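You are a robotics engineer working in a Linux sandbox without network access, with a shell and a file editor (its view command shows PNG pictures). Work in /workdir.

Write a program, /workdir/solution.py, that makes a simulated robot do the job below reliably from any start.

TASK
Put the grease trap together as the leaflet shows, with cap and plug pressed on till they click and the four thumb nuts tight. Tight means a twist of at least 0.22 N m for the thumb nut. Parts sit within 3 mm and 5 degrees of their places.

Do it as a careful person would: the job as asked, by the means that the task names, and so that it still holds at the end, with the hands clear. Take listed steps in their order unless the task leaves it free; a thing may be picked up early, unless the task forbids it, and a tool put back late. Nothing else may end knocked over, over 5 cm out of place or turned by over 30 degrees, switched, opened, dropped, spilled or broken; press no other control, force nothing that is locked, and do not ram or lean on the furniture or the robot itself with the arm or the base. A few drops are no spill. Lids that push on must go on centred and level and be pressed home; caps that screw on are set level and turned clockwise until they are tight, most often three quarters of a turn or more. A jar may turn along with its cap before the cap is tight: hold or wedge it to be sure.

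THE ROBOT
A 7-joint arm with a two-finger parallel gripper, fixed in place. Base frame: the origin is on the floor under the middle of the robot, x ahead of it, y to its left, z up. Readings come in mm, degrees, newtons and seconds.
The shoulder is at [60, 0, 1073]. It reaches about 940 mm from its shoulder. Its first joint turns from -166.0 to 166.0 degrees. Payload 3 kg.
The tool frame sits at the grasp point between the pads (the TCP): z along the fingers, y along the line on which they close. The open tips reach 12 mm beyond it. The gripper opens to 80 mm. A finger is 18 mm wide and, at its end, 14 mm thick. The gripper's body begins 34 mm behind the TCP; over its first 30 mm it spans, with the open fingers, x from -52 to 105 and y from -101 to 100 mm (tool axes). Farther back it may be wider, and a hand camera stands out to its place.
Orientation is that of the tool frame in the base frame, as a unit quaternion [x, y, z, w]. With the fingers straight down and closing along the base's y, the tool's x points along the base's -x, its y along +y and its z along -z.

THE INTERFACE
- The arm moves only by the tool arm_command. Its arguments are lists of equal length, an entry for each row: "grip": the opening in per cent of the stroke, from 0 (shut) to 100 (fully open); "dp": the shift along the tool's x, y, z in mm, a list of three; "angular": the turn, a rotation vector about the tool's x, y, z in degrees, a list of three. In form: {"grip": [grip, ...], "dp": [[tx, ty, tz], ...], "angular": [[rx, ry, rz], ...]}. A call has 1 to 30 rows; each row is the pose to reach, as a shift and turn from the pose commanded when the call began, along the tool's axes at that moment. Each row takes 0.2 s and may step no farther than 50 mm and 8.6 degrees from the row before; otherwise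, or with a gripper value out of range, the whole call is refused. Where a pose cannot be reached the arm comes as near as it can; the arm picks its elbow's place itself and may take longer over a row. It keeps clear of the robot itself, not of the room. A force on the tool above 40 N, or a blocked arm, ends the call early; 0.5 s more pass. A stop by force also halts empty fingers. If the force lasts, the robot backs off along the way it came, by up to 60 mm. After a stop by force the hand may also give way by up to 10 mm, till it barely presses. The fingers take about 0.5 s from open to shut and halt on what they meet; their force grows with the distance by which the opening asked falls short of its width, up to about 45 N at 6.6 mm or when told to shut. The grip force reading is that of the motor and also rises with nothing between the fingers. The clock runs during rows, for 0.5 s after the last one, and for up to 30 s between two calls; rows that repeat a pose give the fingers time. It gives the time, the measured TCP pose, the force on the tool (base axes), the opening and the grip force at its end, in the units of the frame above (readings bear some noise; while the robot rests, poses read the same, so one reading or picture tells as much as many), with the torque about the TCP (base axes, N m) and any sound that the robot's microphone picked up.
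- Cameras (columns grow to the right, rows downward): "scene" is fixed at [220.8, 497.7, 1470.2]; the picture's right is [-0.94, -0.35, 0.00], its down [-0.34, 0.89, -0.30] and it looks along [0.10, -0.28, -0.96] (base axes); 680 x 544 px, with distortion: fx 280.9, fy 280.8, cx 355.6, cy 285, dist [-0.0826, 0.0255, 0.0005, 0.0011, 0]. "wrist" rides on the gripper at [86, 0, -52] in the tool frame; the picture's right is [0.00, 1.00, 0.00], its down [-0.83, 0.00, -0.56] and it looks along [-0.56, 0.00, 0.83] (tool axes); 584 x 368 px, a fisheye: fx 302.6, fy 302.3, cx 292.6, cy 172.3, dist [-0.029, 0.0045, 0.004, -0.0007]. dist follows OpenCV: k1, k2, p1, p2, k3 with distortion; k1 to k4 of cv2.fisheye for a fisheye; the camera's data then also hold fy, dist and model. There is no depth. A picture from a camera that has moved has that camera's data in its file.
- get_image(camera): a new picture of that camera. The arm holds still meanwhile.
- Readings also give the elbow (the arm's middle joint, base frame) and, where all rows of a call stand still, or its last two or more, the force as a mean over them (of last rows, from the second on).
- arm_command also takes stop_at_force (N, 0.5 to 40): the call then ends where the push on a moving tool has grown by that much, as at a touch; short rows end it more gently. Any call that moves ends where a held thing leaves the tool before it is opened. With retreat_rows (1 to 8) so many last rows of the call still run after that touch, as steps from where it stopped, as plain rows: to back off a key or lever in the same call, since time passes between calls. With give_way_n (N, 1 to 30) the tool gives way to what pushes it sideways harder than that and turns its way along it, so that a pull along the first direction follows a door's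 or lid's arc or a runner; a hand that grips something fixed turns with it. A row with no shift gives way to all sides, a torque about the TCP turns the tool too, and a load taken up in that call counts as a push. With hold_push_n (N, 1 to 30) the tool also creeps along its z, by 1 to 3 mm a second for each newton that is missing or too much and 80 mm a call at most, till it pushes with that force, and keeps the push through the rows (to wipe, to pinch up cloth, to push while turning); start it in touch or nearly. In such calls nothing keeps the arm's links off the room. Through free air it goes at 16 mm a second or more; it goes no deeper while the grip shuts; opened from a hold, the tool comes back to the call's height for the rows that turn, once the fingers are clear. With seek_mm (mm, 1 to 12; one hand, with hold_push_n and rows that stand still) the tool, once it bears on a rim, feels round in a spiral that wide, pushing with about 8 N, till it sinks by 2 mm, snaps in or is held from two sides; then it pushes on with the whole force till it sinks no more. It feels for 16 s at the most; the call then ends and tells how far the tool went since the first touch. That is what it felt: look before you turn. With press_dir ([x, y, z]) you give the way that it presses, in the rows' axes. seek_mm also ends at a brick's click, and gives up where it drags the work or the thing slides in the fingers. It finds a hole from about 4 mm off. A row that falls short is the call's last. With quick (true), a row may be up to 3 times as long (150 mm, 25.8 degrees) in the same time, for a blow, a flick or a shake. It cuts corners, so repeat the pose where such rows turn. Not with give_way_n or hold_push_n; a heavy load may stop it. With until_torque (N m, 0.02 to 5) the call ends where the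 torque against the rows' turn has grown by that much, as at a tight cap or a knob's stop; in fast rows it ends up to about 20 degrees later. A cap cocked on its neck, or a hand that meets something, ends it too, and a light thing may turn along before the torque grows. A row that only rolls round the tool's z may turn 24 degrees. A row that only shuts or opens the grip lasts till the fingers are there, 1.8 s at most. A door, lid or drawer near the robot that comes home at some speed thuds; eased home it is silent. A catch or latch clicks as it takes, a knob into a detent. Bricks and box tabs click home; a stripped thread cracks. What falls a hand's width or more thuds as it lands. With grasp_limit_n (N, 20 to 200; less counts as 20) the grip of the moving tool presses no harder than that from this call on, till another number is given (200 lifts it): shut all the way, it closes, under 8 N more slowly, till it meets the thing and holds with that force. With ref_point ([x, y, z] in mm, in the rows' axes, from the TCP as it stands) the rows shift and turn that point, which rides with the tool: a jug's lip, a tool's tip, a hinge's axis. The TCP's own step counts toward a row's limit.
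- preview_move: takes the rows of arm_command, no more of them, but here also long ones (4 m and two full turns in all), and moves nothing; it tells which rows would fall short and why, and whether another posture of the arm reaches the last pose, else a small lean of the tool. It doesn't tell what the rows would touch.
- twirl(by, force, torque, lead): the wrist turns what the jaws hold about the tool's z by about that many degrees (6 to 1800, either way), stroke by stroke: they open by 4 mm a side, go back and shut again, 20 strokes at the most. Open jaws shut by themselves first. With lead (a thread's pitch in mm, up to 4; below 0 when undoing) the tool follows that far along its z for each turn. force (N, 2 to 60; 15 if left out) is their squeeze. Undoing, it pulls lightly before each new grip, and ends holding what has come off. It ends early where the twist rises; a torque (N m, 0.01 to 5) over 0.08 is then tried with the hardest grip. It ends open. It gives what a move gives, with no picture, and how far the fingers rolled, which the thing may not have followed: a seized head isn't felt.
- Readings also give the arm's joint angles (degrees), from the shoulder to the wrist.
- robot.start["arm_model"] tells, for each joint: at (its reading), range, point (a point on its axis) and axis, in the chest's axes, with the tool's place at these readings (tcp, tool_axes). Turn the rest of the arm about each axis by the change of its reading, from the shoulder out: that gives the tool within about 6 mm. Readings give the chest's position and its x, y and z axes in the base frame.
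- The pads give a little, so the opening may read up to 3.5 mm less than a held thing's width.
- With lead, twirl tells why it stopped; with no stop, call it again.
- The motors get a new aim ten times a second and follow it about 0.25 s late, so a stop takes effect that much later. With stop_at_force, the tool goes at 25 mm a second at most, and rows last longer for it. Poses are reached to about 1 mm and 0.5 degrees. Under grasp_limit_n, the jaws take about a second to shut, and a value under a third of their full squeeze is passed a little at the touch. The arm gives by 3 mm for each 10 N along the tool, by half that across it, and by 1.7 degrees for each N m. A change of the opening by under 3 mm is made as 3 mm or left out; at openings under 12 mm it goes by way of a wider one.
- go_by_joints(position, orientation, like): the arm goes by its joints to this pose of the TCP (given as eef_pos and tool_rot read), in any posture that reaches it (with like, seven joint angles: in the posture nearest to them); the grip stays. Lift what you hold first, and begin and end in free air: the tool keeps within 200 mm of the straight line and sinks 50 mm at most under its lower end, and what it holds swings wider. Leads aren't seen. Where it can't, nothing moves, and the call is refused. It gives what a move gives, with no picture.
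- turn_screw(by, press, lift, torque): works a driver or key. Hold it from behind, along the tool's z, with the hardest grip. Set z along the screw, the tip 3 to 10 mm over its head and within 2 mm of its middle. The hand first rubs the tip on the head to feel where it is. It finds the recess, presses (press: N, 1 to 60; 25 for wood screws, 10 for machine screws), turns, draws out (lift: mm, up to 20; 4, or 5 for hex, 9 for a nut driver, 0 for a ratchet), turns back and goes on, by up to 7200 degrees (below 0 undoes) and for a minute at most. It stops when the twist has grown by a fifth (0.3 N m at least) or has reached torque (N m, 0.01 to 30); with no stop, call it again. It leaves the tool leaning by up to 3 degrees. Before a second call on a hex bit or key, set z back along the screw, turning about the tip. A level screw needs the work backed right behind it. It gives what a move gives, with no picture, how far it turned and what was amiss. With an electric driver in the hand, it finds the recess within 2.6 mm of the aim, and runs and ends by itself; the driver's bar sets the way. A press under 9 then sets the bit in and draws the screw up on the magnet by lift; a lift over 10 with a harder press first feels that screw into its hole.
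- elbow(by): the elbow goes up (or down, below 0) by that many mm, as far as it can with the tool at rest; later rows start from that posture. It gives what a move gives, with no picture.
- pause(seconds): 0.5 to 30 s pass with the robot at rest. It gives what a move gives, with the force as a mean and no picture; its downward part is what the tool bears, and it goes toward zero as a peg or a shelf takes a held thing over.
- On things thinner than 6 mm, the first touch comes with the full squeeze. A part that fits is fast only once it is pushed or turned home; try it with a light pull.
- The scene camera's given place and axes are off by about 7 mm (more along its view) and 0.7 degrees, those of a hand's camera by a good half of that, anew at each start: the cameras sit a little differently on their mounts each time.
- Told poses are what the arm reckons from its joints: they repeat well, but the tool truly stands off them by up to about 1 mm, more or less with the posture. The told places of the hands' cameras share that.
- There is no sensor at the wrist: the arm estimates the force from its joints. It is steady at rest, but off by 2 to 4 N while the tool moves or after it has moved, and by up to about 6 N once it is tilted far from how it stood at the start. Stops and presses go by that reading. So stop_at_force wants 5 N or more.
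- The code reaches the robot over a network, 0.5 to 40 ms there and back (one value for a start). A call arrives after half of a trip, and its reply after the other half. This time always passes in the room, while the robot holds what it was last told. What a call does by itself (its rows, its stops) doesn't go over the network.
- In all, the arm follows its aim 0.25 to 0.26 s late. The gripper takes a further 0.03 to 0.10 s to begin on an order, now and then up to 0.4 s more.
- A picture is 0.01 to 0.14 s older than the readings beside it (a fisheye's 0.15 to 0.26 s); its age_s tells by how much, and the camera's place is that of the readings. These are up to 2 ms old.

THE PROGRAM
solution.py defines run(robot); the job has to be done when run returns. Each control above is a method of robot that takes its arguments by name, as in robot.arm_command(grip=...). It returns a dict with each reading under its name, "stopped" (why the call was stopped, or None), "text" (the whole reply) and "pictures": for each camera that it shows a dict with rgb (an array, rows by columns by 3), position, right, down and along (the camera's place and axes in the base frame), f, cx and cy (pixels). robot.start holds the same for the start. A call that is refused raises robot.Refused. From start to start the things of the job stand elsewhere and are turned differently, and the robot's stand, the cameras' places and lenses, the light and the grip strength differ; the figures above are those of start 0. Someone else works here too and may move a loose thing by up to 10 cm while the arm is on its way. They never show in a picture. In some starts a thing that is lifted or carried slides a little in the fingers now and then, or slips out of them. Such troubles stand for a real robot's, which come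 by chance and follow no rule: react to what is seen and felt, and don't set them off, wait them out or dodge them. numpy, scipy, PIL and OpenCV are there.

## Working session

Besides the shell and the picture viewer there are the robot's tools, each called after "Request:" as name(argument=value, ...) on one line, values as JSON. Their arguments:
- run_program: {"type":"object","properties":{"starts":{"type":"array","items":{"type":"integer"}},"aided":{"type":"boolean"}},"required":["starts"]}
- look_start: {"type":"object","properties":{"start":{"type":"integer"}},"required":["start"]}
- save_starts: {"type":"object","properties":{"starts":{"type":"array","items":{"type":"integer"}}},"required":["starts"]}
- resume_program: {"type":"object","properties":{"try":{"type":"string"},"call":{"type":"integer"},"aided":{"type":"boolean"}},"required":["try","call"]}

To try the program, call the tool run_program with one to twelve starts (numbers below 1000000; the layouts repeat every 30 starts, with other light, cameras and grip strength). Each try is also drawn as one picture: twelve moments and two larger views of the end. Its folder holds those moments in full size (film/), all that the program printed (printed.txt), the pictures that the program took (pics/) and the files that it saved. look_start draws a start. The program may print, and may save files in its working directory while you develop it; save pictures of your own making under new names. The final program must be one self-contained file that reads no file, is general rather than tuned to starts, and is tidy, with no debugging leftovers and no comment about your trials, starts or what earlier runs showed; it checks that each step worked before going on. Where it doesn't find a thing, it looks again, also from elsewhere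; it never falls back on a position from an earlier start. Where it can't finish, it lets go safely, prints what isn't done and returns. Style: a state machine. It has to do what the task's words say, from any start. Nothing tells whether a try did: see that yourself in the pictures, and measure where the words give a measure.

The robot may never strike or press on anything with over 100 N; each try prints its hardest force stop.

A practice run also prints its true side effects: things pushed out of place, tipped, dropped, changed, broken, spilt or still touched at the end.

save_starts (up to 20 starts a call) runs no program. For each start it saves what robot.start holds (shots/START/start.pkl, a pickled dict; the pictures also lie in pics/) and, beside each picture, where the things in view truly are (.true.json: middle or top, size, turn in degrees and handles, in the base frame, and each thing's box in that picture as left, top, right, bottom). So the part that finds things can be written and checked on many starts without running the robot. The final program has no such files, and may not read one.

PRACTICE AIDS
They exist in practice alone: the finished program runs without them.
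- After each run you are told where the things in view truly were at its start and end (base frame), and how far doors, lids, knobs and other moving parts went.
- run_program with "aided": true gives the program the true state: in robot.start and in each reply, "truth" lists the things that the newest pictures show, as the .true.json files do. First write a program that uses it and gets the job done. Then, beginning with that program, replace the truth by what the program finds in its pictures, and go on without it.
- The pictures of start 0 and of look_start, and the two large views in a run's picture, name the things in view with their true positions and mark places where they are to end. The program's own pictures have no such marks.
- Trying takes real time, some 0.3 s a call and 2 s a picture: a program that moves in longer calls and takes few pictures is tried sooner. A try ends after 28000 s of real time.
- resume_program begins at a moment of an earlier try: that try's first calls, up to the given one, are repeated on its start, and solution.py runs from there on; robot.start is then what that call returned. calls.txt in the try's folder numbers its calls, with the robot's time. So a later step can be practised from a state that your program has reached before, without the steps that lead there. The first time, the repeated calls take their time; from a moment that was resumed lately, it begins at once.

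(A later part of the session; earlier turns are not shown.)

```bash
cd /workdir && cat src/c_find.py
```

```text
# ---------------------------------------------------------------- what the things look like
# Each thing has its frame in the middle of its foot, x along its length. The trap's and the lid's x point to OUT.

RIM_X, RIM_Y, RIM_Z = 134.6, 79.65, 152.5
FLOOR_Z, LEDGE_Z, STUD_Z = 8.0, 66.0, 176.0
SOCKET = np.array([99.2, 0.0, 38.0])
STUDS = [(x, y) for x in (-80.0, 80.0) for y in (-98.0, 98.0)]
LID_Z, LID_TOP, PLUG_X = 152.0, 5.0, -88.0
LID_X, LID_Y, ON_LID = 139.1, 111.1, TABLE + LID_Z + LID_TOP


def rim_edges(eye):
    return frame_edges((0, 0, RIM_Z), RIM_X, RIM_Y, "light", "ridge", margin=6.0)


def empty_trap_edges(eye):
    crossing = SOCKET + (eye - SOCKET) * (RIM_Z - SOCKET[2]) / (eye[2] - SOCKET[2])
    if abs(crossing[0]) > RIM_X - 20 or abs(crossing[1]) > RIM_Y - 20:
        return rim_edges(eye)
    return rim_edges(eye) + [arc_edge(SOCKET, 22.9, "blue", middle=bearing(SOCKET - eye), span=170, count=20),
                             arc_edge(SOCKET, 18.6, "blue", middle=bearing(eye - SOCKET), span=150, count=16, hole=True)]


def lid_edges(eye):
    edges = frame_edges((0, 0, LID_TOP), LID_X, LID_Y, "light", "jumps", margin=14.0, spacing=7.0)
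    edges += [arc_edge((x * 127.1, y * 99.1, LID_TOP), 12.0, "light", "jumps", middle=bearing((x, y)), span=90, count=4)
              for x in (-1, 1) for y in (-1, 1)]
    edges += frame_edges((-118.2, -45, LID_TOP), 15.0, 9.2, "red", margin=1.0, spacing=3.0)
    edges += frame_edges((112.0, -45, LID_TOP), 18.0, 9.2, "blue", margin=1.0, spacing=3.0)
    return edges


def bare_lid_edges(eye):
    holes = [arc_edge((x, y, LID_TOP), 4.5, "dark", count=10) for x, y in STUDS]
    return lid_edges(eye) + holes + [arc_edge((PLUG_X, 0, LID_TOP), 12.4, "dark", count=14)]


def plate_edges(eye, colour):
    edges = block_edges(eye, (-77.2, -2.1, 22.0), (77.2, 2.1, 139.0), colour, spacing=6.0)
    if abs(eye[1]) < 8 and abs(eye[0]) > 79:
        end = np.sign(eye[0])
        edges += [line_edge((77.2 * end, -1, 0), (77.2 * end, 1, 0), (end, 0, -1), colour, weight=3.0),
                  line_edge((77 * end, -1, 139), (77 * end, 1, 139), (end, 0, 1), colour, "jumps", 2.0)]
    return edges


def basket_edges(eye):
    return (frame_edges((0, 0, 51.0), 73.0, 35.4, "light", "ridge", 0.5, margin=4.0)
            + block_edges(eye, (-24.4, -5.6, 54.2), (24.4, 5.6, 77.4), "red", spacing=2.5))


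def pipe_edges(eye):
    edges = turned_edges(eye, [Drum(0.0, 118.0, 18.0, "light")], "jumps")
    for z, way in ((0.0, -1), (118.0, 1)):
        if way * unit(eye - UP * z)[2] > 0.5:
            edges += [arc_edge(UP * z, 18.0, "light", middle=bearing(eye), span=180, count=14),
                      arc_edge(UP * z, 14.45, "light", count=28, hole=True)]
    return edges


def washer_edges(eye):
    return (turned_edges(eye, [Drum(0.0, 9.0, 13.1, "light")], "jumps")
            + [arc_edge((0, 0, 9), 4.4, "light", count=12, hole=True),
               arc_edge((0, 0, 9), 12.8, "light", middle=bearing(eye), span=130, count=10)])


def standing_washer_edges(eye):
    """A washer on its edge, x downwards: the top of its rim is brighter than its faces and the bench."""
    arcs = [arc_edge(UP * z, 12.8, "light", middle=180, span=110, count=14) for z in (0, 9)]
    return washer_edges(eye)[:-2] + [Edge(arc.points, arc.along, UP * way, "light") for arc, way in zip(arcs, (-1, 1))]


def hub_edges(eye):
    """The brass hub under a nut's knob, which shows against any background while the nut is held."""
    return [arc_edge((0, 0, 0), 8.2, "yellow", middle=bearing(eye), span=150, count=20)]


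# ---------------------------------------------------------------- spotting things in a picture


def from_above(view, name, z, fineness=190):
    """The signal on a level, as seen from straight above: the picture, its points, and their spacing."""
    height = view.eye[2] - z
    step = max(1.0, height / fineness)
    middle = view.eye + unit(at_height(view.axes[:, 2], 0.0)) * 0.6 * height
    line = np.arange(-1.25 * height, 1.25 * height, step)
    points = np.stack(np.broadcast_arrays(middle[0] + line[None], middle[1] + line[:, None], z), -1)
    return view.read(name, points).astype(np.float32), points, step


def peaks(score, least, spacing, count):
    tops = np.argwhere((score >= cv2.dilate(score, np.ones((spacing, spacing)))) & (score > least))
    return sorted(map(tuple, tops), key=lambda at: -score[at])[:count]


def spot_rings(view, z, signal, rings):
    """Places on a level that look like these rings, given as (outer radius, value), with the likeness."""
    image, points, step = from_above(view, signal, z)
    shown = np.isfinite(image).astype(np.float32)
    image = {"light": np.log(np.abs(image) + 12), "black": image / 80}.get(signal, image)
    image = np.nan_to_num(image - np.nanmean(image))
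    half = int(rings[-1][0] / step)
    radius = np.hypot(*np.mgrid[-half:half + 1, -half:half + 1]) * step
    window = (radius <= rings[-1][0]).astype(np.float32)
    window /= window.sum()
    pattern = np.select([radius <= outer for outer, _ in rings], [value for _, value in rings]).astype(np.float32)
    share = cv2.filter2D(shown, -1, window)

    def mean(picture, kernel=1.0):
        return cv2.filter2D(picture, -1, kernel * window) / np.maximum(share, 0.1)

    level, model = mean(image), mean(shown, pattern)
    spread = (np.abs(mean(image ** 2) - level ** 2) + 0.05 ** 2) * (np.abs(mean(shown, pattern ** 2) - model ** 2) + 1e-4)
    score = (mean(image, pattern) - level * model) / np.sqrt(spread) * np.clip(5 * share - 3.3, 0, 1)
    return [(standing(*points[at][:2]), float(score[at])) for at in peaks(score, 0.42, half | 1, 14)]


def patches(view, colour, z):
    """The outlines of the patches of a colour, laid on a level."""
    mask = ((view.signal("is " + colour) > 0.5) & (view.clear > 0)).astype(np.uint8)
    outlines = [c[:, 0] for c in cv2.findContours(mask, cv2.RETR_EXTERNAL, cv2.CHAIN_APPROX_NONE)[0] if len(c) > 12]
    return [view.on_level(c, z)[:, :2].astype(np.float32) for c in outlines if view.rays(c)[:, 2].max() < -0.25]


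def sides(outline, tolerance):
    corner = cv2.approxPolyDP(cv2.convexHull(outline), tolerance, True)[:, 0].astype(float)
    return sorted(zip(corner, np.roll(corner, 1, 0)), key=lambda side: -apart(*side))


def spot_plate(view, z, colour):
    guesses = []
    for outline in patches(view, colour, z + 139):
        for a, b in [side for side in sides(outline, 3.5) if 125 < apart(*side) < 300][:4]:
            for end, way in ((a, unit(b - a)), (b, unit(a - b))):
                guesses.append((standing(*(end + 77 * way), bearing(way)), 1.0))
    return guesses


def spot_basket(view, z):
    return [(standing(*cv2.minAreaRect(outline)[0], bearing(a - b)), 1.0) for outline in patches(view, "red", z + 67)
            if 350 < cv2.contourArea(outline) < 3200 for a, b in sides(outline, 2.0)[:3]]


def spot_lid(view, z):
    red, blue = ([np.array(cv2.minAreaRect(outline)[0]) for outline in patches(view, colour, z + LID_TOP)
                  if 200 < cv2.contourArea(cv2.convexHull(outline)) < 1100] for colour in ("red", "blue"))
    return [(standing(*((a + b) / 2 + yawed(bearing(b - a))[:2, :2] @ [3.1, 45.0]), bearing(b - a)), 1.0)
            for a in red for b in blue if abs(apart(a, b) - 230) < 14]


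def best_turned(image, points, step, yaws, rate, count):
    """Rates a picture in each of these turns; the best places, each with its turn."""
    size, found = len(image), []
    for yaw in yaws:
        turning = cv2.getRotationMatrix2D((size / 2, size / 2), yaw, 1.0)
        _, best, _, at = cv2.minMaxLoc(rate(cv2.warpAffine(image, turning, (size, size))))
        column, row = cv2.invertAffineTransform(turning) @ [*at, 1.0]
        found.append((best, standing(*(points[0, 0, :2] + step * np.array([column, row])), yaw)))
    return [(pose, 1.0) for _, pose in sorted(found, key=lambda f: -f[0])[:count]]


def spot_rim(view, z):
    """The rectangles of the rim's size that have the most thin bright line along their sides."""
    image, points, step = from_above(view, "light", z + RIM_Z, 110)
    shown = cv2.erode(np.isfinite(image).astype(np.uint8), np.ones((7, 7)))
    line = np.clip(cv2.morphologyEx(np.nan_to_num(image), cv2.MORPH_TOPHAT, np.ones((4, 4))) / 14, 0, 1)
    line = np.where(shown, cv2.dilate(line, np.ones((2, 2))), 0.25).astype(np.float32)
    long, short = round(RIM_X / step), round(RIM_Y / step)

    def rate(turned):
        rows, columns = cv2.blur(turned, (2 * long, 1)), cv2.blur(turned, (1, 2 * short))
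        return np.roll(rows, short, 0) * np.roll(rows, -short, 0) * np.roll(columns, long, 1) * np.roll(columns, -long, 1)

    return best_turned(line, points, step, np.arange(0.0, 180.0, 1.5), rate, 4)


def spot_lying_pipe(view, z):
    """The bars of the pipe's size that have the clearest edges all round."""
    image, points, step = from_above(view, "light", z + 18, 150)
    long, short = round(59 / step), round(18.5 / step)

    def rate(turned):
        across, along = (np.clip(np.abs(np.nan_to_num(np.gradient(turned, axis=k))) / 5, 0, 1) for k in (0, 1))
        rows = cv2.dilate(cv2.blur(across * (1 - along), (2 * long, 1)), np.ones((3, 1)))
        columns = cv2.dilate(cv2.blur(along, (1, short)), np.ones((1, 7)))
        return np.roll(rows, short, 0) * np.roll(rows, -short, 0) * np.sqrt(np.roll(columns, long, 1) * np.roll(columns, -long, 1))

    return best_turned(image, points, step, np.arange(0.0, 180.0, 3.0), rate, 8)


# ---------------------------------------------------------------- the kinds of thing


def ring(radius, heights, centre=(0.0, 0.0)):
    angle = np.linspace(0, 2 * np.pi, int(radius) + 3, endpoint=False)
    return np.array([[centre[0] + radius * np.cos(a), centre[1] + radius * np.sin(a), z] for a in angle for z in heights])


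def fence(half_x, half_y, heights, centre=(0.0, 0.0)):
    flat = np.vstack([edge.points for edge in frame_edges((*centre, 0), half_x, half_y, "", margin=-2.0, spacing=7.0)])
    return np.vstack([flat + UP * z for z in heights])


@dataclass(eq=False)
class Kind:
    name: str
    edges: object            # its outline, as seen from a place
    spot: object             # guesses of its pose in a picture
    body: np.ndarray         # points on its surface
    period: float            # the turn after which it is the same again; 0 if it is round
    width: float = 0.0       # between the jaws
    hold: float = 0.0        # the TCP's height over its foot
    floor: float = 2.0       # the height over its foot that the finger tips must stay above
    leeway: float = 0.0      # how far along its length it may be taken off its middle
    foot: float = TABLE      # the height at which it waits
    count: int = 1
    lobes: int = 0
    tilts: tuple = ()        # how it can lie when it has fallen over
    spot_fallen: object = None    # guesses of its pose then
    waist: float = 0.0       # the place on its axis at which it is taken then

    def __post_init__(self):
        self.extent = np.array([at_height(self.body.min(0), 0.0), self.body.max(0)])
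        self.size, self.height = np.hypot(*self.extent[1, :2]), self.extent[1, 2]

    def outline(self, pose):
        return standing_washer_edges if self is WASHER and tilt(pose) > 45 else self.edges


def by_rings(height, signal, *rings):
    return lambda view, z: spot_rings(view, z + height, signal, rings)


def plate(name, colour):
    return Kind(name, lambda eye: plate_edges(eye, colour), lambda view, z: spot_plate(view, z, colour),
                fence(77, 2, np.linspace(7, 139, 12)), 180, 4.0, 131.0, leeway=45.0, foot=TABLE + 8)


def knob(name, stem, head, likeness, width, hold, floor, count=1):
    """A lobed head on a short stem."""
    spot = by_rings(18, likeness, (head.radius, 1), (head.radius + 9, 0))
    return Kind(name, lambda eye: turned_edges(eye, (head, stem)), spot,
                np.vstack([ring(width / 2, (head.low, head.top)), ring(stem.radius, [0.0])]), 0, width, hold, floor,
                count=count, lobes=head.lobes, tilts=(55, 90, 180), spot_fallen=spot, waist=(head.low + head.top) / 2)


STUD_POINTS = np.vstack([ring(4, (158, 167, STUD_Z), stud) for stud in STUDS])
TRAP = Kind("trap", rim_edges, spot_rim, np.vstack(
    [fence(RIM_X + 1.5, RIM_Y + 1.5, np.linspace(8, 152, 13)), STUD_POINTS]
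    + [fence(16, 14, (152,), stud) for stud in STUDS]
    + [fence(14, 27, np.linspace(72, 132, 6), (x, 0)) for x in (-150, 150)]), 180)
SCREEN, WEIR, SCUM = plate("screen plate", "green"), plate("weir plate", "yellow"), plate("scum plate", "blue")
PLATES = SCREEN, WEIR, SCUM
RACK = fence(86, 22, (0, 20))    # the share of the plates' stand that is round one plate
BASKET = Kind("basket", basket_edges, spot_basket,
              np.vstack([fence(74, 37, (15, 27, 39, 51)), fence(24, 6, (66, 78))]), 180, 12.0, 77.0, 56.0, 10.0)
PIPE = Kind("dip pipe", pipe_edges, by_rings(118, "light", (14.4, 0), (18, 1), (22, 0)), ring(18, np.linspace(0, 118, 11)),
            0, 36.0, 120.0, tilts=(90,), spot_fallen=spot_lying_pipe, waist=100.0)
CAP = knob("cap", Drum(0, 10, 14, "blue"), Drum(10, 25.5, 19.8, "blue", 12, 1.0), "is blue", 40.0, 29.0, 11.4)
PLUG = knob("plug", Drum(0, 7.5, 12, "orange"), Drum(7.5, 23.5, 18.8, "orange", 10, 1.2), "is orange", 38.0, 26.0, 9.5)
LID = Kind("lid", bare_lid_edges, spot_lid,
           np.vstack([fence(LID_X, LID_Y, (LID_TOP,)), fence(39, 8, (20, 33))]), 360, 16.0, 23.0, 7.0, 12.0)
WASHER = Kind("washer", washer_edges, by_rings(9, "light", (4.4, 0.4), (13, 1), (19, 0)), ring(13, (0, 9)),
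              0, 26.0, 13.7, 1.7, count=4, tilts=(90,), spot_fallen=by_rings(20, "light", (9, 1), (19, 0)), waist=4.5)
NUT = knob("thumb nut", Drum(0, 13.6, 8.2, "yellow"), Drum(13.6, 26, 17, "black", 6, 3.4), "black", 36.0, 23.0, 2.0, 4)
PRESSED = PIPE, CAP, PLUG
PARTS = [SCREEN, WEIR, SCUM, BASKET, PIPE, CAP, LID, PLUG, WASHER, NUT]


def best_of(fits):
    return max(fits, key=lambda fit: fit.support)


def middle_of(kind, pose):
    return carry(pose, UP * kind.height / 2)


def fit_part(kind, views, guess, shift, rise=0.0, lean=0.0, reaches=(7, 4, 2.5)):
    """The fit near a guess; lobes are tried in two turns."""
    spin = 10.0 if kind.lobes else (shift / 2 if kind.period else 0.0)
    return best_of(Fit(views, kind.outline(guess), spun(guess, angle), (shift, shift, rise, lean, lean, spin), reaches)
                   for angle in ((0, 180 / kind.lobes) if kind.lobes else (0,)))


def fit_fallen(kind, views, middle, heading, z):
    """The best fit among the ways in which a part can lie on a level, about this middle."""
    guesses = []
    for angle in kind.tilts:
        for way in [0] if kind is PIPE or angle == 180 else range(0, 360, 45):
            axes = yawed(heading + way) @ turn([0, angle, 0])
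            guesses.append((at_height(middle - axes[:, 2] * kind.height / 2, z - (kind.body @ axes[2]).min()), axes))
    if not kind.lobes:
        return best_of(Fit(views, kind.outline(guess), guess, (0, 5, 5, 12, 0, 0), (8, 4, 2.5)) for guess in guesses)
    rough = sorted((Fit(views, kind.edges, guess, (5, 5, 5, 10, 10, 10), (8, 4)) for guess in guesses), key=lambda fit: -fit.support)
    return best_of(fit_part(kind, views, fit.pose, 2.0, 2.0, 5.0) for fit in rough[:3])


def sightings(kind, view, z, slack=0.0, fallen=False):
    """Things of a kind that a picture shows on a level, give or take the slack: (pose, score), the best first."""
    fits = [(fit_part(kind, [view], (at_height(place, z), axes), 6.0, slack, slack / 8), likeness)
            for (place, axes), likeness in kind.spot(view, z) if apart(place, SHOULDER) < 1000]
    upright = [fit.pose[0] for fit, _ in fits if fit.support > 0.7]
    for (place, axes), likeness in kind.spot_fallen(view, z) if fallen and kind.tilts else []:
        if likeness > 0.55 and apart(place, SHOULDER) < 1000 and all(apart(place, other) > 15 for other in upright):
            fits.append((fit_fallen(kind, [view], place, bearing(axes[:, 0]), z), min(0.9 * likeness, 0.8)))
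    kept = []
    for pose, score in sorted(((fit.pose, fit.support * likeness * min(1.0, fit.shown / 0.7)) for fit, likeness in fits),
                              key=lambda sighting: -sighting[1]):
        middle = middle_of(kind, pose)
        if score > 0.3 and all(apart(middle, middle_of(kind, other)) > (60 if kind.period else 20) for other, _ in kept):
            kept.append((pose, score))
    return kept
```

```bash
cd /workdir && cat src/b_view.py; cat dev/vlib.py dev/show.py dev/crop.py dev/ev.sh dev/tr.py dev/wz.py
```

```text
# ---------------------------------------------------------------- the hand's camera

CAMERA_PLACE = np.array([86.0, 0.0, -52.0])
HUES = {"red": (0, 13), "orange": (22, 11), "yellow": (48, 13), "green": (138, 38), "blue": (219, 22)}


def sample(image, uv):
    flat = np.ascontiguousarray(uv.reshape(-1, uv.shape[-2], 2), np.float32)
    return cv2.remap(image, flat, None, cv2.INTER_CUBIC, borderMode=cv2.BORDER_REPLICATE).reshape(uv.shape[:-1])


def corners(low, high):
    return np.array([[x, y, z] for x in (low[0], high[0]) for y in (low[1], high[1]) for z in (low[2], high[2])], float)


class View:
    """A picture of the hand's camera. The mount is that camera's error: a shift and a turn in its own axes."""

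    def __init__(self, picture, tool_position, opening, mount):
        self.focal = np.array([picture["f"], picture["fy"]])
        self.centre = np.array([picture["cx"], picture["cy"]])
        self.lens = np.array(picture["dist"], float)
        told = Rotation.from_matrix(np.column_stack([picture["right"], picture["down"], picture["along"]])).as_matrix()
        nominal = Rotation.from_matrix([[0, -0.8271, -0.5621], [1, 0, 0], [0, -0.5621, 0.8271]]).as_matrix()
        self.tool = np.array(tool_position, float), told @ nominal.T
        self.told = carry(self.tool, CAMERA_PLACE), told
        self.remount(mount)
        rgb = picture["rgb"].astype(np.float32)
        plain = rgb[(rgb.max(2) - rgb.min(2) < 0.22 * rgb.max(2)) & (rgb.max(2) < 235)].mean(0)
        self.rgb = cv2.GaussianBlur(rgb * (plain.mean() / plain), (0, 0), 0.7)
        self.signals = {}
        self.clear = np.zeros(rgb.shape[:2], np.uint8)
        self.clear[3:-34, 3:-3] = 1
        self.clear[cv2.dilate((cv2.blur(rgb.max(2), (5, 5)) < 1.5).astype(np.uint8), np.ones((15, 15))) > 0] = 0
        for side in (-1, 1):
            y = side * (opening / 2 + np.array([-1.5, 15.0, 30.0]))
            self.hide(carry(self.tool, np.vstack([corners((-10, y[0], -12), (10, y[1], 13)),
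                                                  corners((-12, y[0], -36), (12, y[2], -22))])))

    def remount(self, mount):
        self.eye, self.axes = compose(self.told, (mount[:3], turn(mount[3:])))

    def hide(self, points):
        """Leaves out the part of the picture that a body with these corners covers."""
        spread = (points[:, None] + points[None]).reshape(-1, 3) / 2
        cv2.fillConvexPoly(self.clear, cv2.convexHull(np.round(self.project(spread)).astype(np.int32)), 0)

    def project(self, points):
        p = (np.asarray(points, float) - self.eye) @ self.axes
        off = np.hypot(p[..., 0], p[..., 1]) + 1e-9
        angle = np.minimum(np.arctan2(off, p[..., 2]), 1.6)
        bent = angle * np.polyval([*self.lens[::-1], 1.0], angle ** 2)
        return p[..., :2] * (bent / off)[..., None] * self.focal + self.centre

    def rays(self, uv):
        p = (np.asarray(uv, float) - self.centre) / self.focal
        bent = np.linalg.norm(p, axis=-1) + 1e-9
        angle = bent
        for _ in range(6):
            angle = bent / np.polyval([*self.lens[::-1], 1.0], angle ** 2)
        return np.concatenate([p * (np.sin(angle) / bent)[..., None], np.cos(angle)[..., None]], -1) @ self.axes.T

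    def on_level(self, uv, z):
        ray = self.rays(uv)
        return self.eye + ray * ((z - self.eye[2]) / np.minimum(ray[..., 2], -1e-3))[..., None]

    def shows(self, uv):
        u, v = np.round(uv[..., 0]).astype(int), np.round(uv[..., 1]).astype(int)
        rows, columns = self.clear.shape
        return self.clear[np.clip(v, 0, rows - 1), np.clip(u, 0, columns - 1)] > 0

    def signal(self, name):
        """'light' and 'dark' are brightness, 'black' is the nuts' bluish dark, a colour is its strength,
        and 'is ' with a colour goes from 0 to 1."""
        if name not in self.signals:
            if name in ("light", "dark"):
                image = self.rgb.mean(2) * (1 if name == "light" else -1)
            elif name == "black":
                bluish = np.clip(cv2.GaussianBlur(self.rgb[..., 2] - self.rgb[..., 0], (0, 0), 0.8), -8, 8)
                image = -80 * np.log(np.maximum(self.rgb.mean(2) - 2.5 * bluish, 0) + 10)
            else:
                hue, strength = cv2.split(cv2.cvtColor(self.rgb, cv2.COLOR_RGB2HSV))[0], np.ptp(self.rgb, axis=2)
                middle, width = HUES[name.split()[-1]]
                near = np.clip(1.5 * (1.4 - np.abs(wrap(hue - middle)) / width), 0, 1)
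                pure = np.clip((strength / (self.rgb.max(2) + 15) - 0.22) / 0.16, 0, 1)
                image = near * (pure if name.startswith("is ") else strength)
            self.signals[name] = image.astype(np.float32)
        return self.signals[name]

    def read(self, name, points):
        """The signal at these points; NaN where the picture doesn't show them."""
        uv = self.project(points)
        return np.where(self.shows(uv), sample(self.signal(name), uv), np.nan)


# ---------------------------------------------------------------- fitting outlines to pictures


class Edge:
    """Points on an edge of a model, with its direction and the way that leads out of the body.

    The kind says what the signal does there: 'falls' outwards, 'jumps' either way, or has a 'ridge' 3 mm wide.
    """

    def __init__(self, points, along, outward, signal, kind="falls", weight=1.0):
        self.points = np.asarray(points, float).reshape(-1, 3)
        self.along = np.broadcast_to(along, self.points.shape)
        self.outward = np.broadcast_to(outward, self.points.shape)
        self.signal, self.kind, self.weight = signal, kind, weight


def line_edge(a, b, outward, signal, kind="falls", weight=1.0, spacing=5.0):
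    a, b = np.array(a, float), np.array(b, float)
    count = max(3, int(np.linalg.norm(b - a) / spacing))
    share = (np.arange(count)[:, None] + 0.5) / count
    return Edge(a + (b - a) * share, unit(b - a), outward, signal, kind, weight)


def frame_edges(centre, half_x, half_y, signal, kind="falls", weight=1.0, margin=2.0, spacing=5.0):
    """The four sides of a level rectangle."""
    edges = []
    for out, run in (([half_x, 0, 0], [0, half_y - margin, 0]), ([0, half_y, 0], [half_x - margin, 0, 0])):
        for side in (-1, 1):
            middle = np.add(centre, np.multiply(out, side))
            edges.append(line_edge(middle - run, middle + run, unit(out) * side, signal, kind, weight, spacing))
    return edges


def arc_edge(centre, radius, signal, kind="falls", weight=1.0, middle=0.0, span=360.0, count=36, hole=False):
    angle = np.radians(middle + span * ((np.arange(count) + 0.5) / count - 0.5))
    out = np.column_stack([np.cos(angle), np.sin(angle), 0 * angle])
    return Edge(np.add(centre, out * radius), np.cross(UP, out), -out if hole else out, signal, kind, weight)


def block_edges(eye, low, high, signal, weight=1.0, spacing=4.0):
    """The outline of a block as it is seen from the eye, less its foot."""
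    faces = [(axis, side) for axis in range(3) for side in (0, 1)]
    bounds = np.array([low, high], float)
    seen = {(axis, side): (eye[axis] - bounds[side, axis]) * (2 * side - 1) > 0 for axis, side in faces}
    edges = []
    for first in faces:
        for second in faces:
            if first[0] != second[0] and seen[first] and not seen[second] and (2, 0) not in (first, second):
                ends = bounds.copy()
                outward = np.zeros(3)
                for axis, side in (first, second):
                    ends[:, axis] = bounds[side, axis]
                    outward[axis] = 2 * side - 1
                inset = 0.08 * (ends[1] - ends[0])
                edges.append(line_edge(ends[0] + inset, ends[1] - inset, outward, signal, "falls", weight, spacing))
    return edges


@dataclass
class Drum:
    """A stretch of a turned part: its heights, its radius, the signal that shows it, and its lobes."""
    low: float
    top: float
    radius: float
    signal: str
    lobes: int = 0
    depth: float = 0.0

    def size(self, angle):
        return self.radius - self.depth * (1 - np.cos(self.lobes * angle)) / 2

    def contains(self, points):
        x, y, z = np.moveaxis(points, -1, 0)
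        return (z > self.low) & (z < self.top) & (np.hypot(x, y) < self.size(np.arctan2(y, x)))

    def outline(self, eye):
        """Points where its surface turns away from the eye, with the edge's direction and the way out."""
        angle = np.linspace(0, 2 * np.pi, 8 * self.lobes or 2 * int(self.radius), endpoint=False)[:, None] + 0.05
        out = np.hstack([np.cos(angle), np.sin(angle), 0 * angle])
        along = unit(np.cross(UP, out) * self.size(angle) - out * self.depth * self.lobes * np.sin(self.lobes * angle) / 2)
        rim, normal = out * self.size(angle), np.cross(along, UP)
        facing = ((eye - rim) * normal).sum(1)
        parts = [np.stack([rim + UP * z, along, normal + UP * way])[:, (facing > 0) != ((eye[2] - z) * way > 0)]
                 for z, way in ((self.low, -1), (self.top, 1))]
        neighbours = np.array([np.roll(facing, 1), np.roll(facing, -1)])
        flanks = ((neighbours * facing < 0) & (np.abs(facing) <= np.abs(neighbours))).any(0)
        heights = np.linspace(self.low + 2, self.top - 2, min(int((self.top - self.low) / 3.5), 11))
        parts += [np.stack([rim + UP * z, 0 * rim + UP, normal])[:, flanks] for z in heights]
        return np.concatenate(parts, axis=1)


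def turned_edges(eye, drums, kind="falls"):
    """The outline of a turned part from any side, less what the part itself hides."""
    edges = []
    for drum in drums:
        points, along, outward = drum.outline(eye)
        ray = unit(points - eye)
        depths = np.arange(-36.0, 36.0, 2.0)
        beside = points + 0.6 * unit(outward - ray * (outward * ray).sum(1)[:, None])
        probes = beside[:, None] + ray[:, None] * depths[:, None]
        hidden = [other.contains(probes) & ((depths < 0) | (other.signal == drum.signal)) for other in drums]
        free = ~np.any(hidden, axis=(0, 2))
        edges += [Edge(points[free], along[free], outward[free], drum.signal, kind)] if free.any() else []
    return edges


def trace(view, pose, edge, reach):
    """Looks across an edge by so many pixels: where it was seen, the normal there, and how clearly."""
    points = carry(pose, edge.points)
    uv = view.project(points)
    along = unit(view.project(points + 0.5 * edge.along @ pose[1].T) - uv + 1e-9)
    normal = along[:, ::-1] * [1, -1]
    outward = ((view.project(points + 0.5 * edge.outward @ pose[1].T) - uv) * normal).sum(1) * 2
    normal *= np.where(outward < 0, -1, 1)[:, None]
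    offsets = np.arange(-reach, reach + 0.01, 0.25 if reach < 5 else 0.5)
    image = view.signal(edge.signal)

    def profile(shift):
        return sample(image, uv[:, None] + normal[:, None] * (offsets + shift)[..., None])

    if edge.kind == "ridge":
        side = np.clip(2.0 * np.abs(outward), 2.0, 7.0)[:, None]
        inside, outside = profile(-side), profile(side)
        top = (profile(-0.2 * side) + profile(0.2 * side)) / 2
        response = np.minimum(top - inside, top - outside) + 0.1 * (top - inside)
    else:
        response = profile(-1.0) - profile(1.0)
        response = np.abs(response) if edge.kind == "jumps" else response
    best = (response * (1 - 0.4 * (offsets / reach) ** 2)).argmax(1).clip(1, len(offsets) - 2)
    rows = np.arange(len(uv))
    for _ in range(2):
        best = (best + np.argmax([response[rows, best + k] for k in (-1, 0, 1)], axis=0) - 1).clip(1, len(offsets) - 2)
    before, peak, after = (response[rows, best + k] for k in (-1, 0, 1))
    bend = np.minimum(before - 2 * peak + after, -1e-6)
    offset = offsets[best] + np.clip(0.5 * (before - after) / bend, -1, 1) * (offsets[1] - offsets[0])
    found = uv + normal * offset[:, None]
    shown = view.shows(uv) & view.shows(uv + 3 * normal) & view.shows(uv - 3 * normal)
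    clarity = np.clip((peak - 2.0) / 8.0, 0, 1) * (peak >= np.maximum(before, after)) * shown
    return found, normal, clarity, shown


class Fit:
    """Moves a model until its edges lie on those of the pictures.

    model(eye) gives the edges that show from a place; freedom gives, for shifts along the model's axes and turns
    about them, how far off the guess may be (0 holds it). With a mount, the camera's error is found as well.
    """

    def __init__(self, views, model, guess, freedom, reaches=(8, 5, 3, 2), mount=None):
        self.views, self.model, self.guess, self.mount = views, model, guess, mount
        spread = np.array([*freedom, *([0] * 6 if mount is None else [3, 3, 6, 0.5, 0.5, 0.5])], float)
        self.free = np.flatnonzero(spread)
        self.spread = spread[self.free]
        self.change = np.zeros(12)
        self.pose = self.apply(self.change)
        for reach in reaches:
            self.match(reach)
            self.solve(max(0.5, reach / 4))
        self.match(2.5)
        close = np.abs(self.misses(self.change)) < 1.2
        self.shown = float(self.visible.mean())
        self.support = float((self.clarity * close).sum() / max((self.weights * self.visible).sum(), 1e-6))

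    def apply(self, change):
        if self.mount is not None:
            for view in self.views:
                view.remount(self.mount + change[6:])
        return compose(self.guess, (change[:3], turn(change[3:6])))

    def match(self, reach):
        self.matches, columns = [], []
        for view in self.views:
            edges = self.model(carry(inverse(self.pose), view.eye))
            traces = [trace(view, self.pose, edge, reach) for edge in edges]
            found, normal, clarity, shown = (np.concatenate(part) for part in zip(*traces))
            weights = np.concatenate([np.full(len(edge.points), edge.weight) for edge in edges])
            self.matches.append((view, np.vstack([edge.points for edge in edges]), found, normal))
            columns.append((clarity * weights, weights, shown))
        self.clarity, self.weights, self.visible = (np.concatenate(part) for part in zip(*columns))

    def misses(self, change):
        pose = self.apply(change)
        return np.concatenate([((view.project(carry(pose, points)) - found) * normal).sum(1)
                               for view, points, found, normal in self.matches])

    def solve(self, scale):
        miss = self.misses(self.change)
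        slopes = np.column_stack([(self.misses(self.change + 0.01 * np.eye(12)[k]) - miss) * 100 for k in self.free])
        step = np.zeros(len(self.free))
        for width in (3 * scale, 2 * scale, scale, scale, scale):
            weight = self.clarity / (1 + ((miss + slopes @ step) / width) ** 2) ** 2
            step = -np.linalg.solve((slopes.T * weight) @ slopes + np.diag(self.spread ** -2.0),
                                    (slopes.T * weight) @ miss + self.change[self.free] / self.spread ** 2)
        self.change[self.free] += step
        self.pose = self.apply(self.change)

    def support_in(self, view):
        return Fit([view], self.model, self.pose, [0.01] * 6, ()).support
import sys,glob,pickle,time,os
for f in sorted(glob.glob('/workdir/src/[a-e]*.py')): exec(compile(open(f).read(),f,'exec'))
np.set_printoptions(precision=2,suppress=True,linewidth=170)
def load(f,mount=None,told=False):
    d=pickle.load(open(f,'rb'))
    if d['pic']['rgb'].ndim<3: d['pic']['rgb']=cv2.imdecode(d['pic']['rgb'],1)
    mount=d.get('mount',np.zeros(6)) if mount is None else mount
    v=View(d['pic'],d['p'],d['opening'],mount); v.d=d; v.name=f
    if told: v.told=(np.array(d['pic']['position']),v.told[1]); v.remount(mount)
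    return v
def truth(run):
    T={}
    for t in pickle.load(open(run+'/truth.pk','rb')): T.setdefault(t['name'],[]).append(standing(*t['centre'][:2],t['yaw']))
    return T
def draw(v,model,pose,sc=3,crop=None,mask=False):
    im=np.clip(v.rgb[:,:,::-1],0,255); im=(255*(im/255.)**.75).astype(np.uint8)
    if mask: im[v.clear==0]//=2
    im=cv2.resize(im,None,fx=sc,fy=sc,interpolation=cv2.INTER_CUBIC); pts=[]
    for e in model(carry(inverse(pose),v.eye)):
        uv=(v.project(carry(pose,e.points))+.5)*sc-.5; pts.append(uv); cl=trace(v,pose,e,2.5)[2]
        for p,c in zip(uv,cl): cv2.circle(im,tuple(np.round(p).astype(int)),1,(0,255,0) if c>.5 else (0,0,255),-1)
    if crop:
        c=np.vstack(pts).mean(0); im=cv2.getRectSubPix(im,crop,tuple(map(float,c)))
    return im
def tile(ims,cols,out='tmp/a.png'):
    ims=list(ims)
    while len(ims)%cols: ims.append(np.zeros_like(ims[0]))
    cv2.imwrite(out,np.vstack([np.hstack(ims[k:k+cols]) for k in range(0,len(ims),cols)]))
def pp(pose): return np.r_[pose[0],bearing(pose[1][:,0])]

def shapefit(items,make,x0,reaches=(6,4,3,2,2,2),prior=None,verbose=True,mount=None):
    """items: (view,pose); make(x,eye,k)->edges. fits the shape parameters; mount(x,k) may give the mount of item k"""
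    x=np.array(x0,float)+1e-3; x0=x.copy(); pr=np.full(len(x),20.) if prior is None else np.array(prior,float)
    three=make.__code__.co_argcount==3
    mk=(lambda x,e,k:make(x,e,k)) if three else (lambda x,e,k:make(x,e))
    for reach in reaches:
        M=[]
        for k,(v,pose) in enumerate(items):
            if mount: v.remount(mount(x,k))
            eye=carry(inverse(pose),v.eye); es=mk(x,eye,k); tr=[trace(v,pose,e,reach) for e in es]
            f,n,cl,sh=[np.concatenate(p) for p in zip(*tr)]
            M.append((v,pose,eye,f,n,cl*np.concatenate([np.full(len(e.points),e.weight) for e in es])))
        def res(x):
            r=[]
            for k,(v,pose,eye,found,normal,cl) in enumerate(M):
                if mount: v.remount(mount(x,k))
                P=np.vstack([e.points for e in mk(x,eye,k)]); r.append(((v.project(carry(pose,P))-found)*normal).sum(1))
            return np.concatenate(r)
        r=res(x); J=np.column_stack([(res(x+1e-5*e)-r)*1e5 for e in np.eye(len(x))]); cl=np.concatenate([m[-1] for m in M]); st=0*x; sc=max(.5,reach/4)
        for wd in (3*sc,2*sc,sc,sc,sc):
            w=cl/(1+((r+J@st)/wd)**2)**2; H=(J.T*w)@J+np.diag(pr**-2)
            st=-np.linalg.solve(H,(J.T*w)@r+(x-x0)/pr**2)
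        x=x+st
    r=res(x)
    if verbose: print(x,'\nsd',np.sqrt(np.diag(np.linalg.inv(H)))*.4,'med',np.median(np.abs(r[cl>.5])))
    return x
import sys,pickle,cv2,numpy as np
# show.py out scale cols files...
out,sc,cols=sys.argv[1],float(sys.argv[2]),int(sys.argv[3]); ims=[]
for f in sys.argv[4:]:
    rot=f.endswith('@'); f=f.rstrip('@')
    crop=None
    if ':' in f: f,c=f.split(':'); crop=list(map(int,c.split(',')))
    if f.endswith('pkl'):
        im=pickle.load(open(f,'rb'))['pic']['rgb']; im=(im if im.ndim==3 else cv2.imdecode(im,1))[:,:,::-1].copy()
    else: im=cv2.imread(f)
    if crop: im=im[crop[1]:crop[3],crop[0]:crop[2]]
    if rot: im=im[::-1,::-1]
    im=cv2.resize(im,None,fx=sc,fy=sc,interpolation=cv2.INTER_CUBIC if sc>1 else cv2.INTER_AREA); cv2.putText(im,f.split('/')[-1][:-4],(4,16),0,.55,(0,255,255),1); ims.append(im)
H=max(i.shape[0] for i in ims);W=max(i.shape[1] for i in ims)
ims=[cv2.copyMakeBorder(i,0,H-i.shape[0],0,W-i.shape[1],0) for i in ims]
while len(ims)%cols: ims.append(np.zeros_like(ims[0]))
cv2.imwrite(out,np.vstack([np.hstack(ims[k:k+cols]) for k in range(0,len(ims),cols)]))
exec(open('dev/vlib.py').read())
# crop.py x,y,z halfsize_mm cols files...
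P=np.array(list(map(float,sys.argv[1].split(',')))); half=float(sys.argv[2]); ims=[]
for f in sys.argv[4:]:
    if ',' in f: P=np.array(list(map(float,f.split(',')))); continue
    v=load(f); uv=v.project(P)
    if not (0<uv[0]<584 and 0<uv[1]<368): continue
    r=half*302/np.linalg.norm(P-v.eye); im=(255*(np.clip(v.d['pic']['rgb'][:,:,::-1],0,255)/255.)**.75).astype(np.uint8)
    s=150/r; im=cv2.warpAffine(im,np.array([[s,0,150-s*uv[0]],[0,s,150-s*uv[1]]]),(300,300),flags=cv2.INTER_CUBIC)
    cv2.putText(im,f.split('/')[-1][:-4],(4,16),0,.5,(0,255,255),1); ims.append(im)
tile(ims[:18],int(sys.argv[3]))
#!/bin/sh
# usage: ev.sh run from to : compact log between two call numbers
f=runs/$1/log.txt; [ -f $f ] || f=runs/$1/printed.txt
awk -v a=$2 -v b=$3 '/^\[[0-9]+s c/{split($2,x,"c");c=x[2]+0} c>=a&&c<=b' $f | grep -v "^      load " | cut -c1-${4:-210}
import pickle,glob,sys,numpy as np
# tr.py run [word]: prints each new truth position of things over a run
r=sys.argv[1]; words=sys.argv[2:]; last=[]
for f in sorted(glob.glob(f'/workdir/runs/{r}/v*.pkl')):
    d=pickle.load(open(f,'rb'))
    for t in d['truth'] or []:
        if words and not any(w in t['name'] for w in words): continue
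        if np.linalg.norm(np.array(t['centre'])-d['p'])<90 and d['held']: continue
        if not any(l[0]==t['name'] and np.linalg.norm(np.subtract(t['centre'],l[1]))<2.5 and abs(t['tilt']-l[2])<3 for l in last):
            last.append((t['name'],t['centre'],t['tilt']))
            if 'survey' not in f and 'calib' not in f: print(f.split('/')[-1][:-4],t['name'],t['centre'],'tilt',t['tilt'])
exec(open('dev/vlib.py').read())
r=sys.argv[1]; P=list(map(float,sys.argv[2].split(','))); last=None
for f in sorted(glob.glob(f'runs/{r}/v*.pkl')):
    d=pickle.load(open(f,'rb'))
    for t in d['truth'] or []:
        if 'washer' in t['name'] and t['centre'][2]>890 and apart(t['centre'],P)<45 and t['centre'][2]<920:
            tr=[(u['centre'][:2],u['yaw']) for u in d['truth'] if u['name']=='grease trap']
            cur=(t['centre'],t['yaw'],t['tilt'],tr)
            if cur!=last: print('  ',f.split('/')[-1][:-4],*cur, carry(inverse(d['trap']),t['centre'])[:2] if d.get('trap') else '')
            last=cur
```

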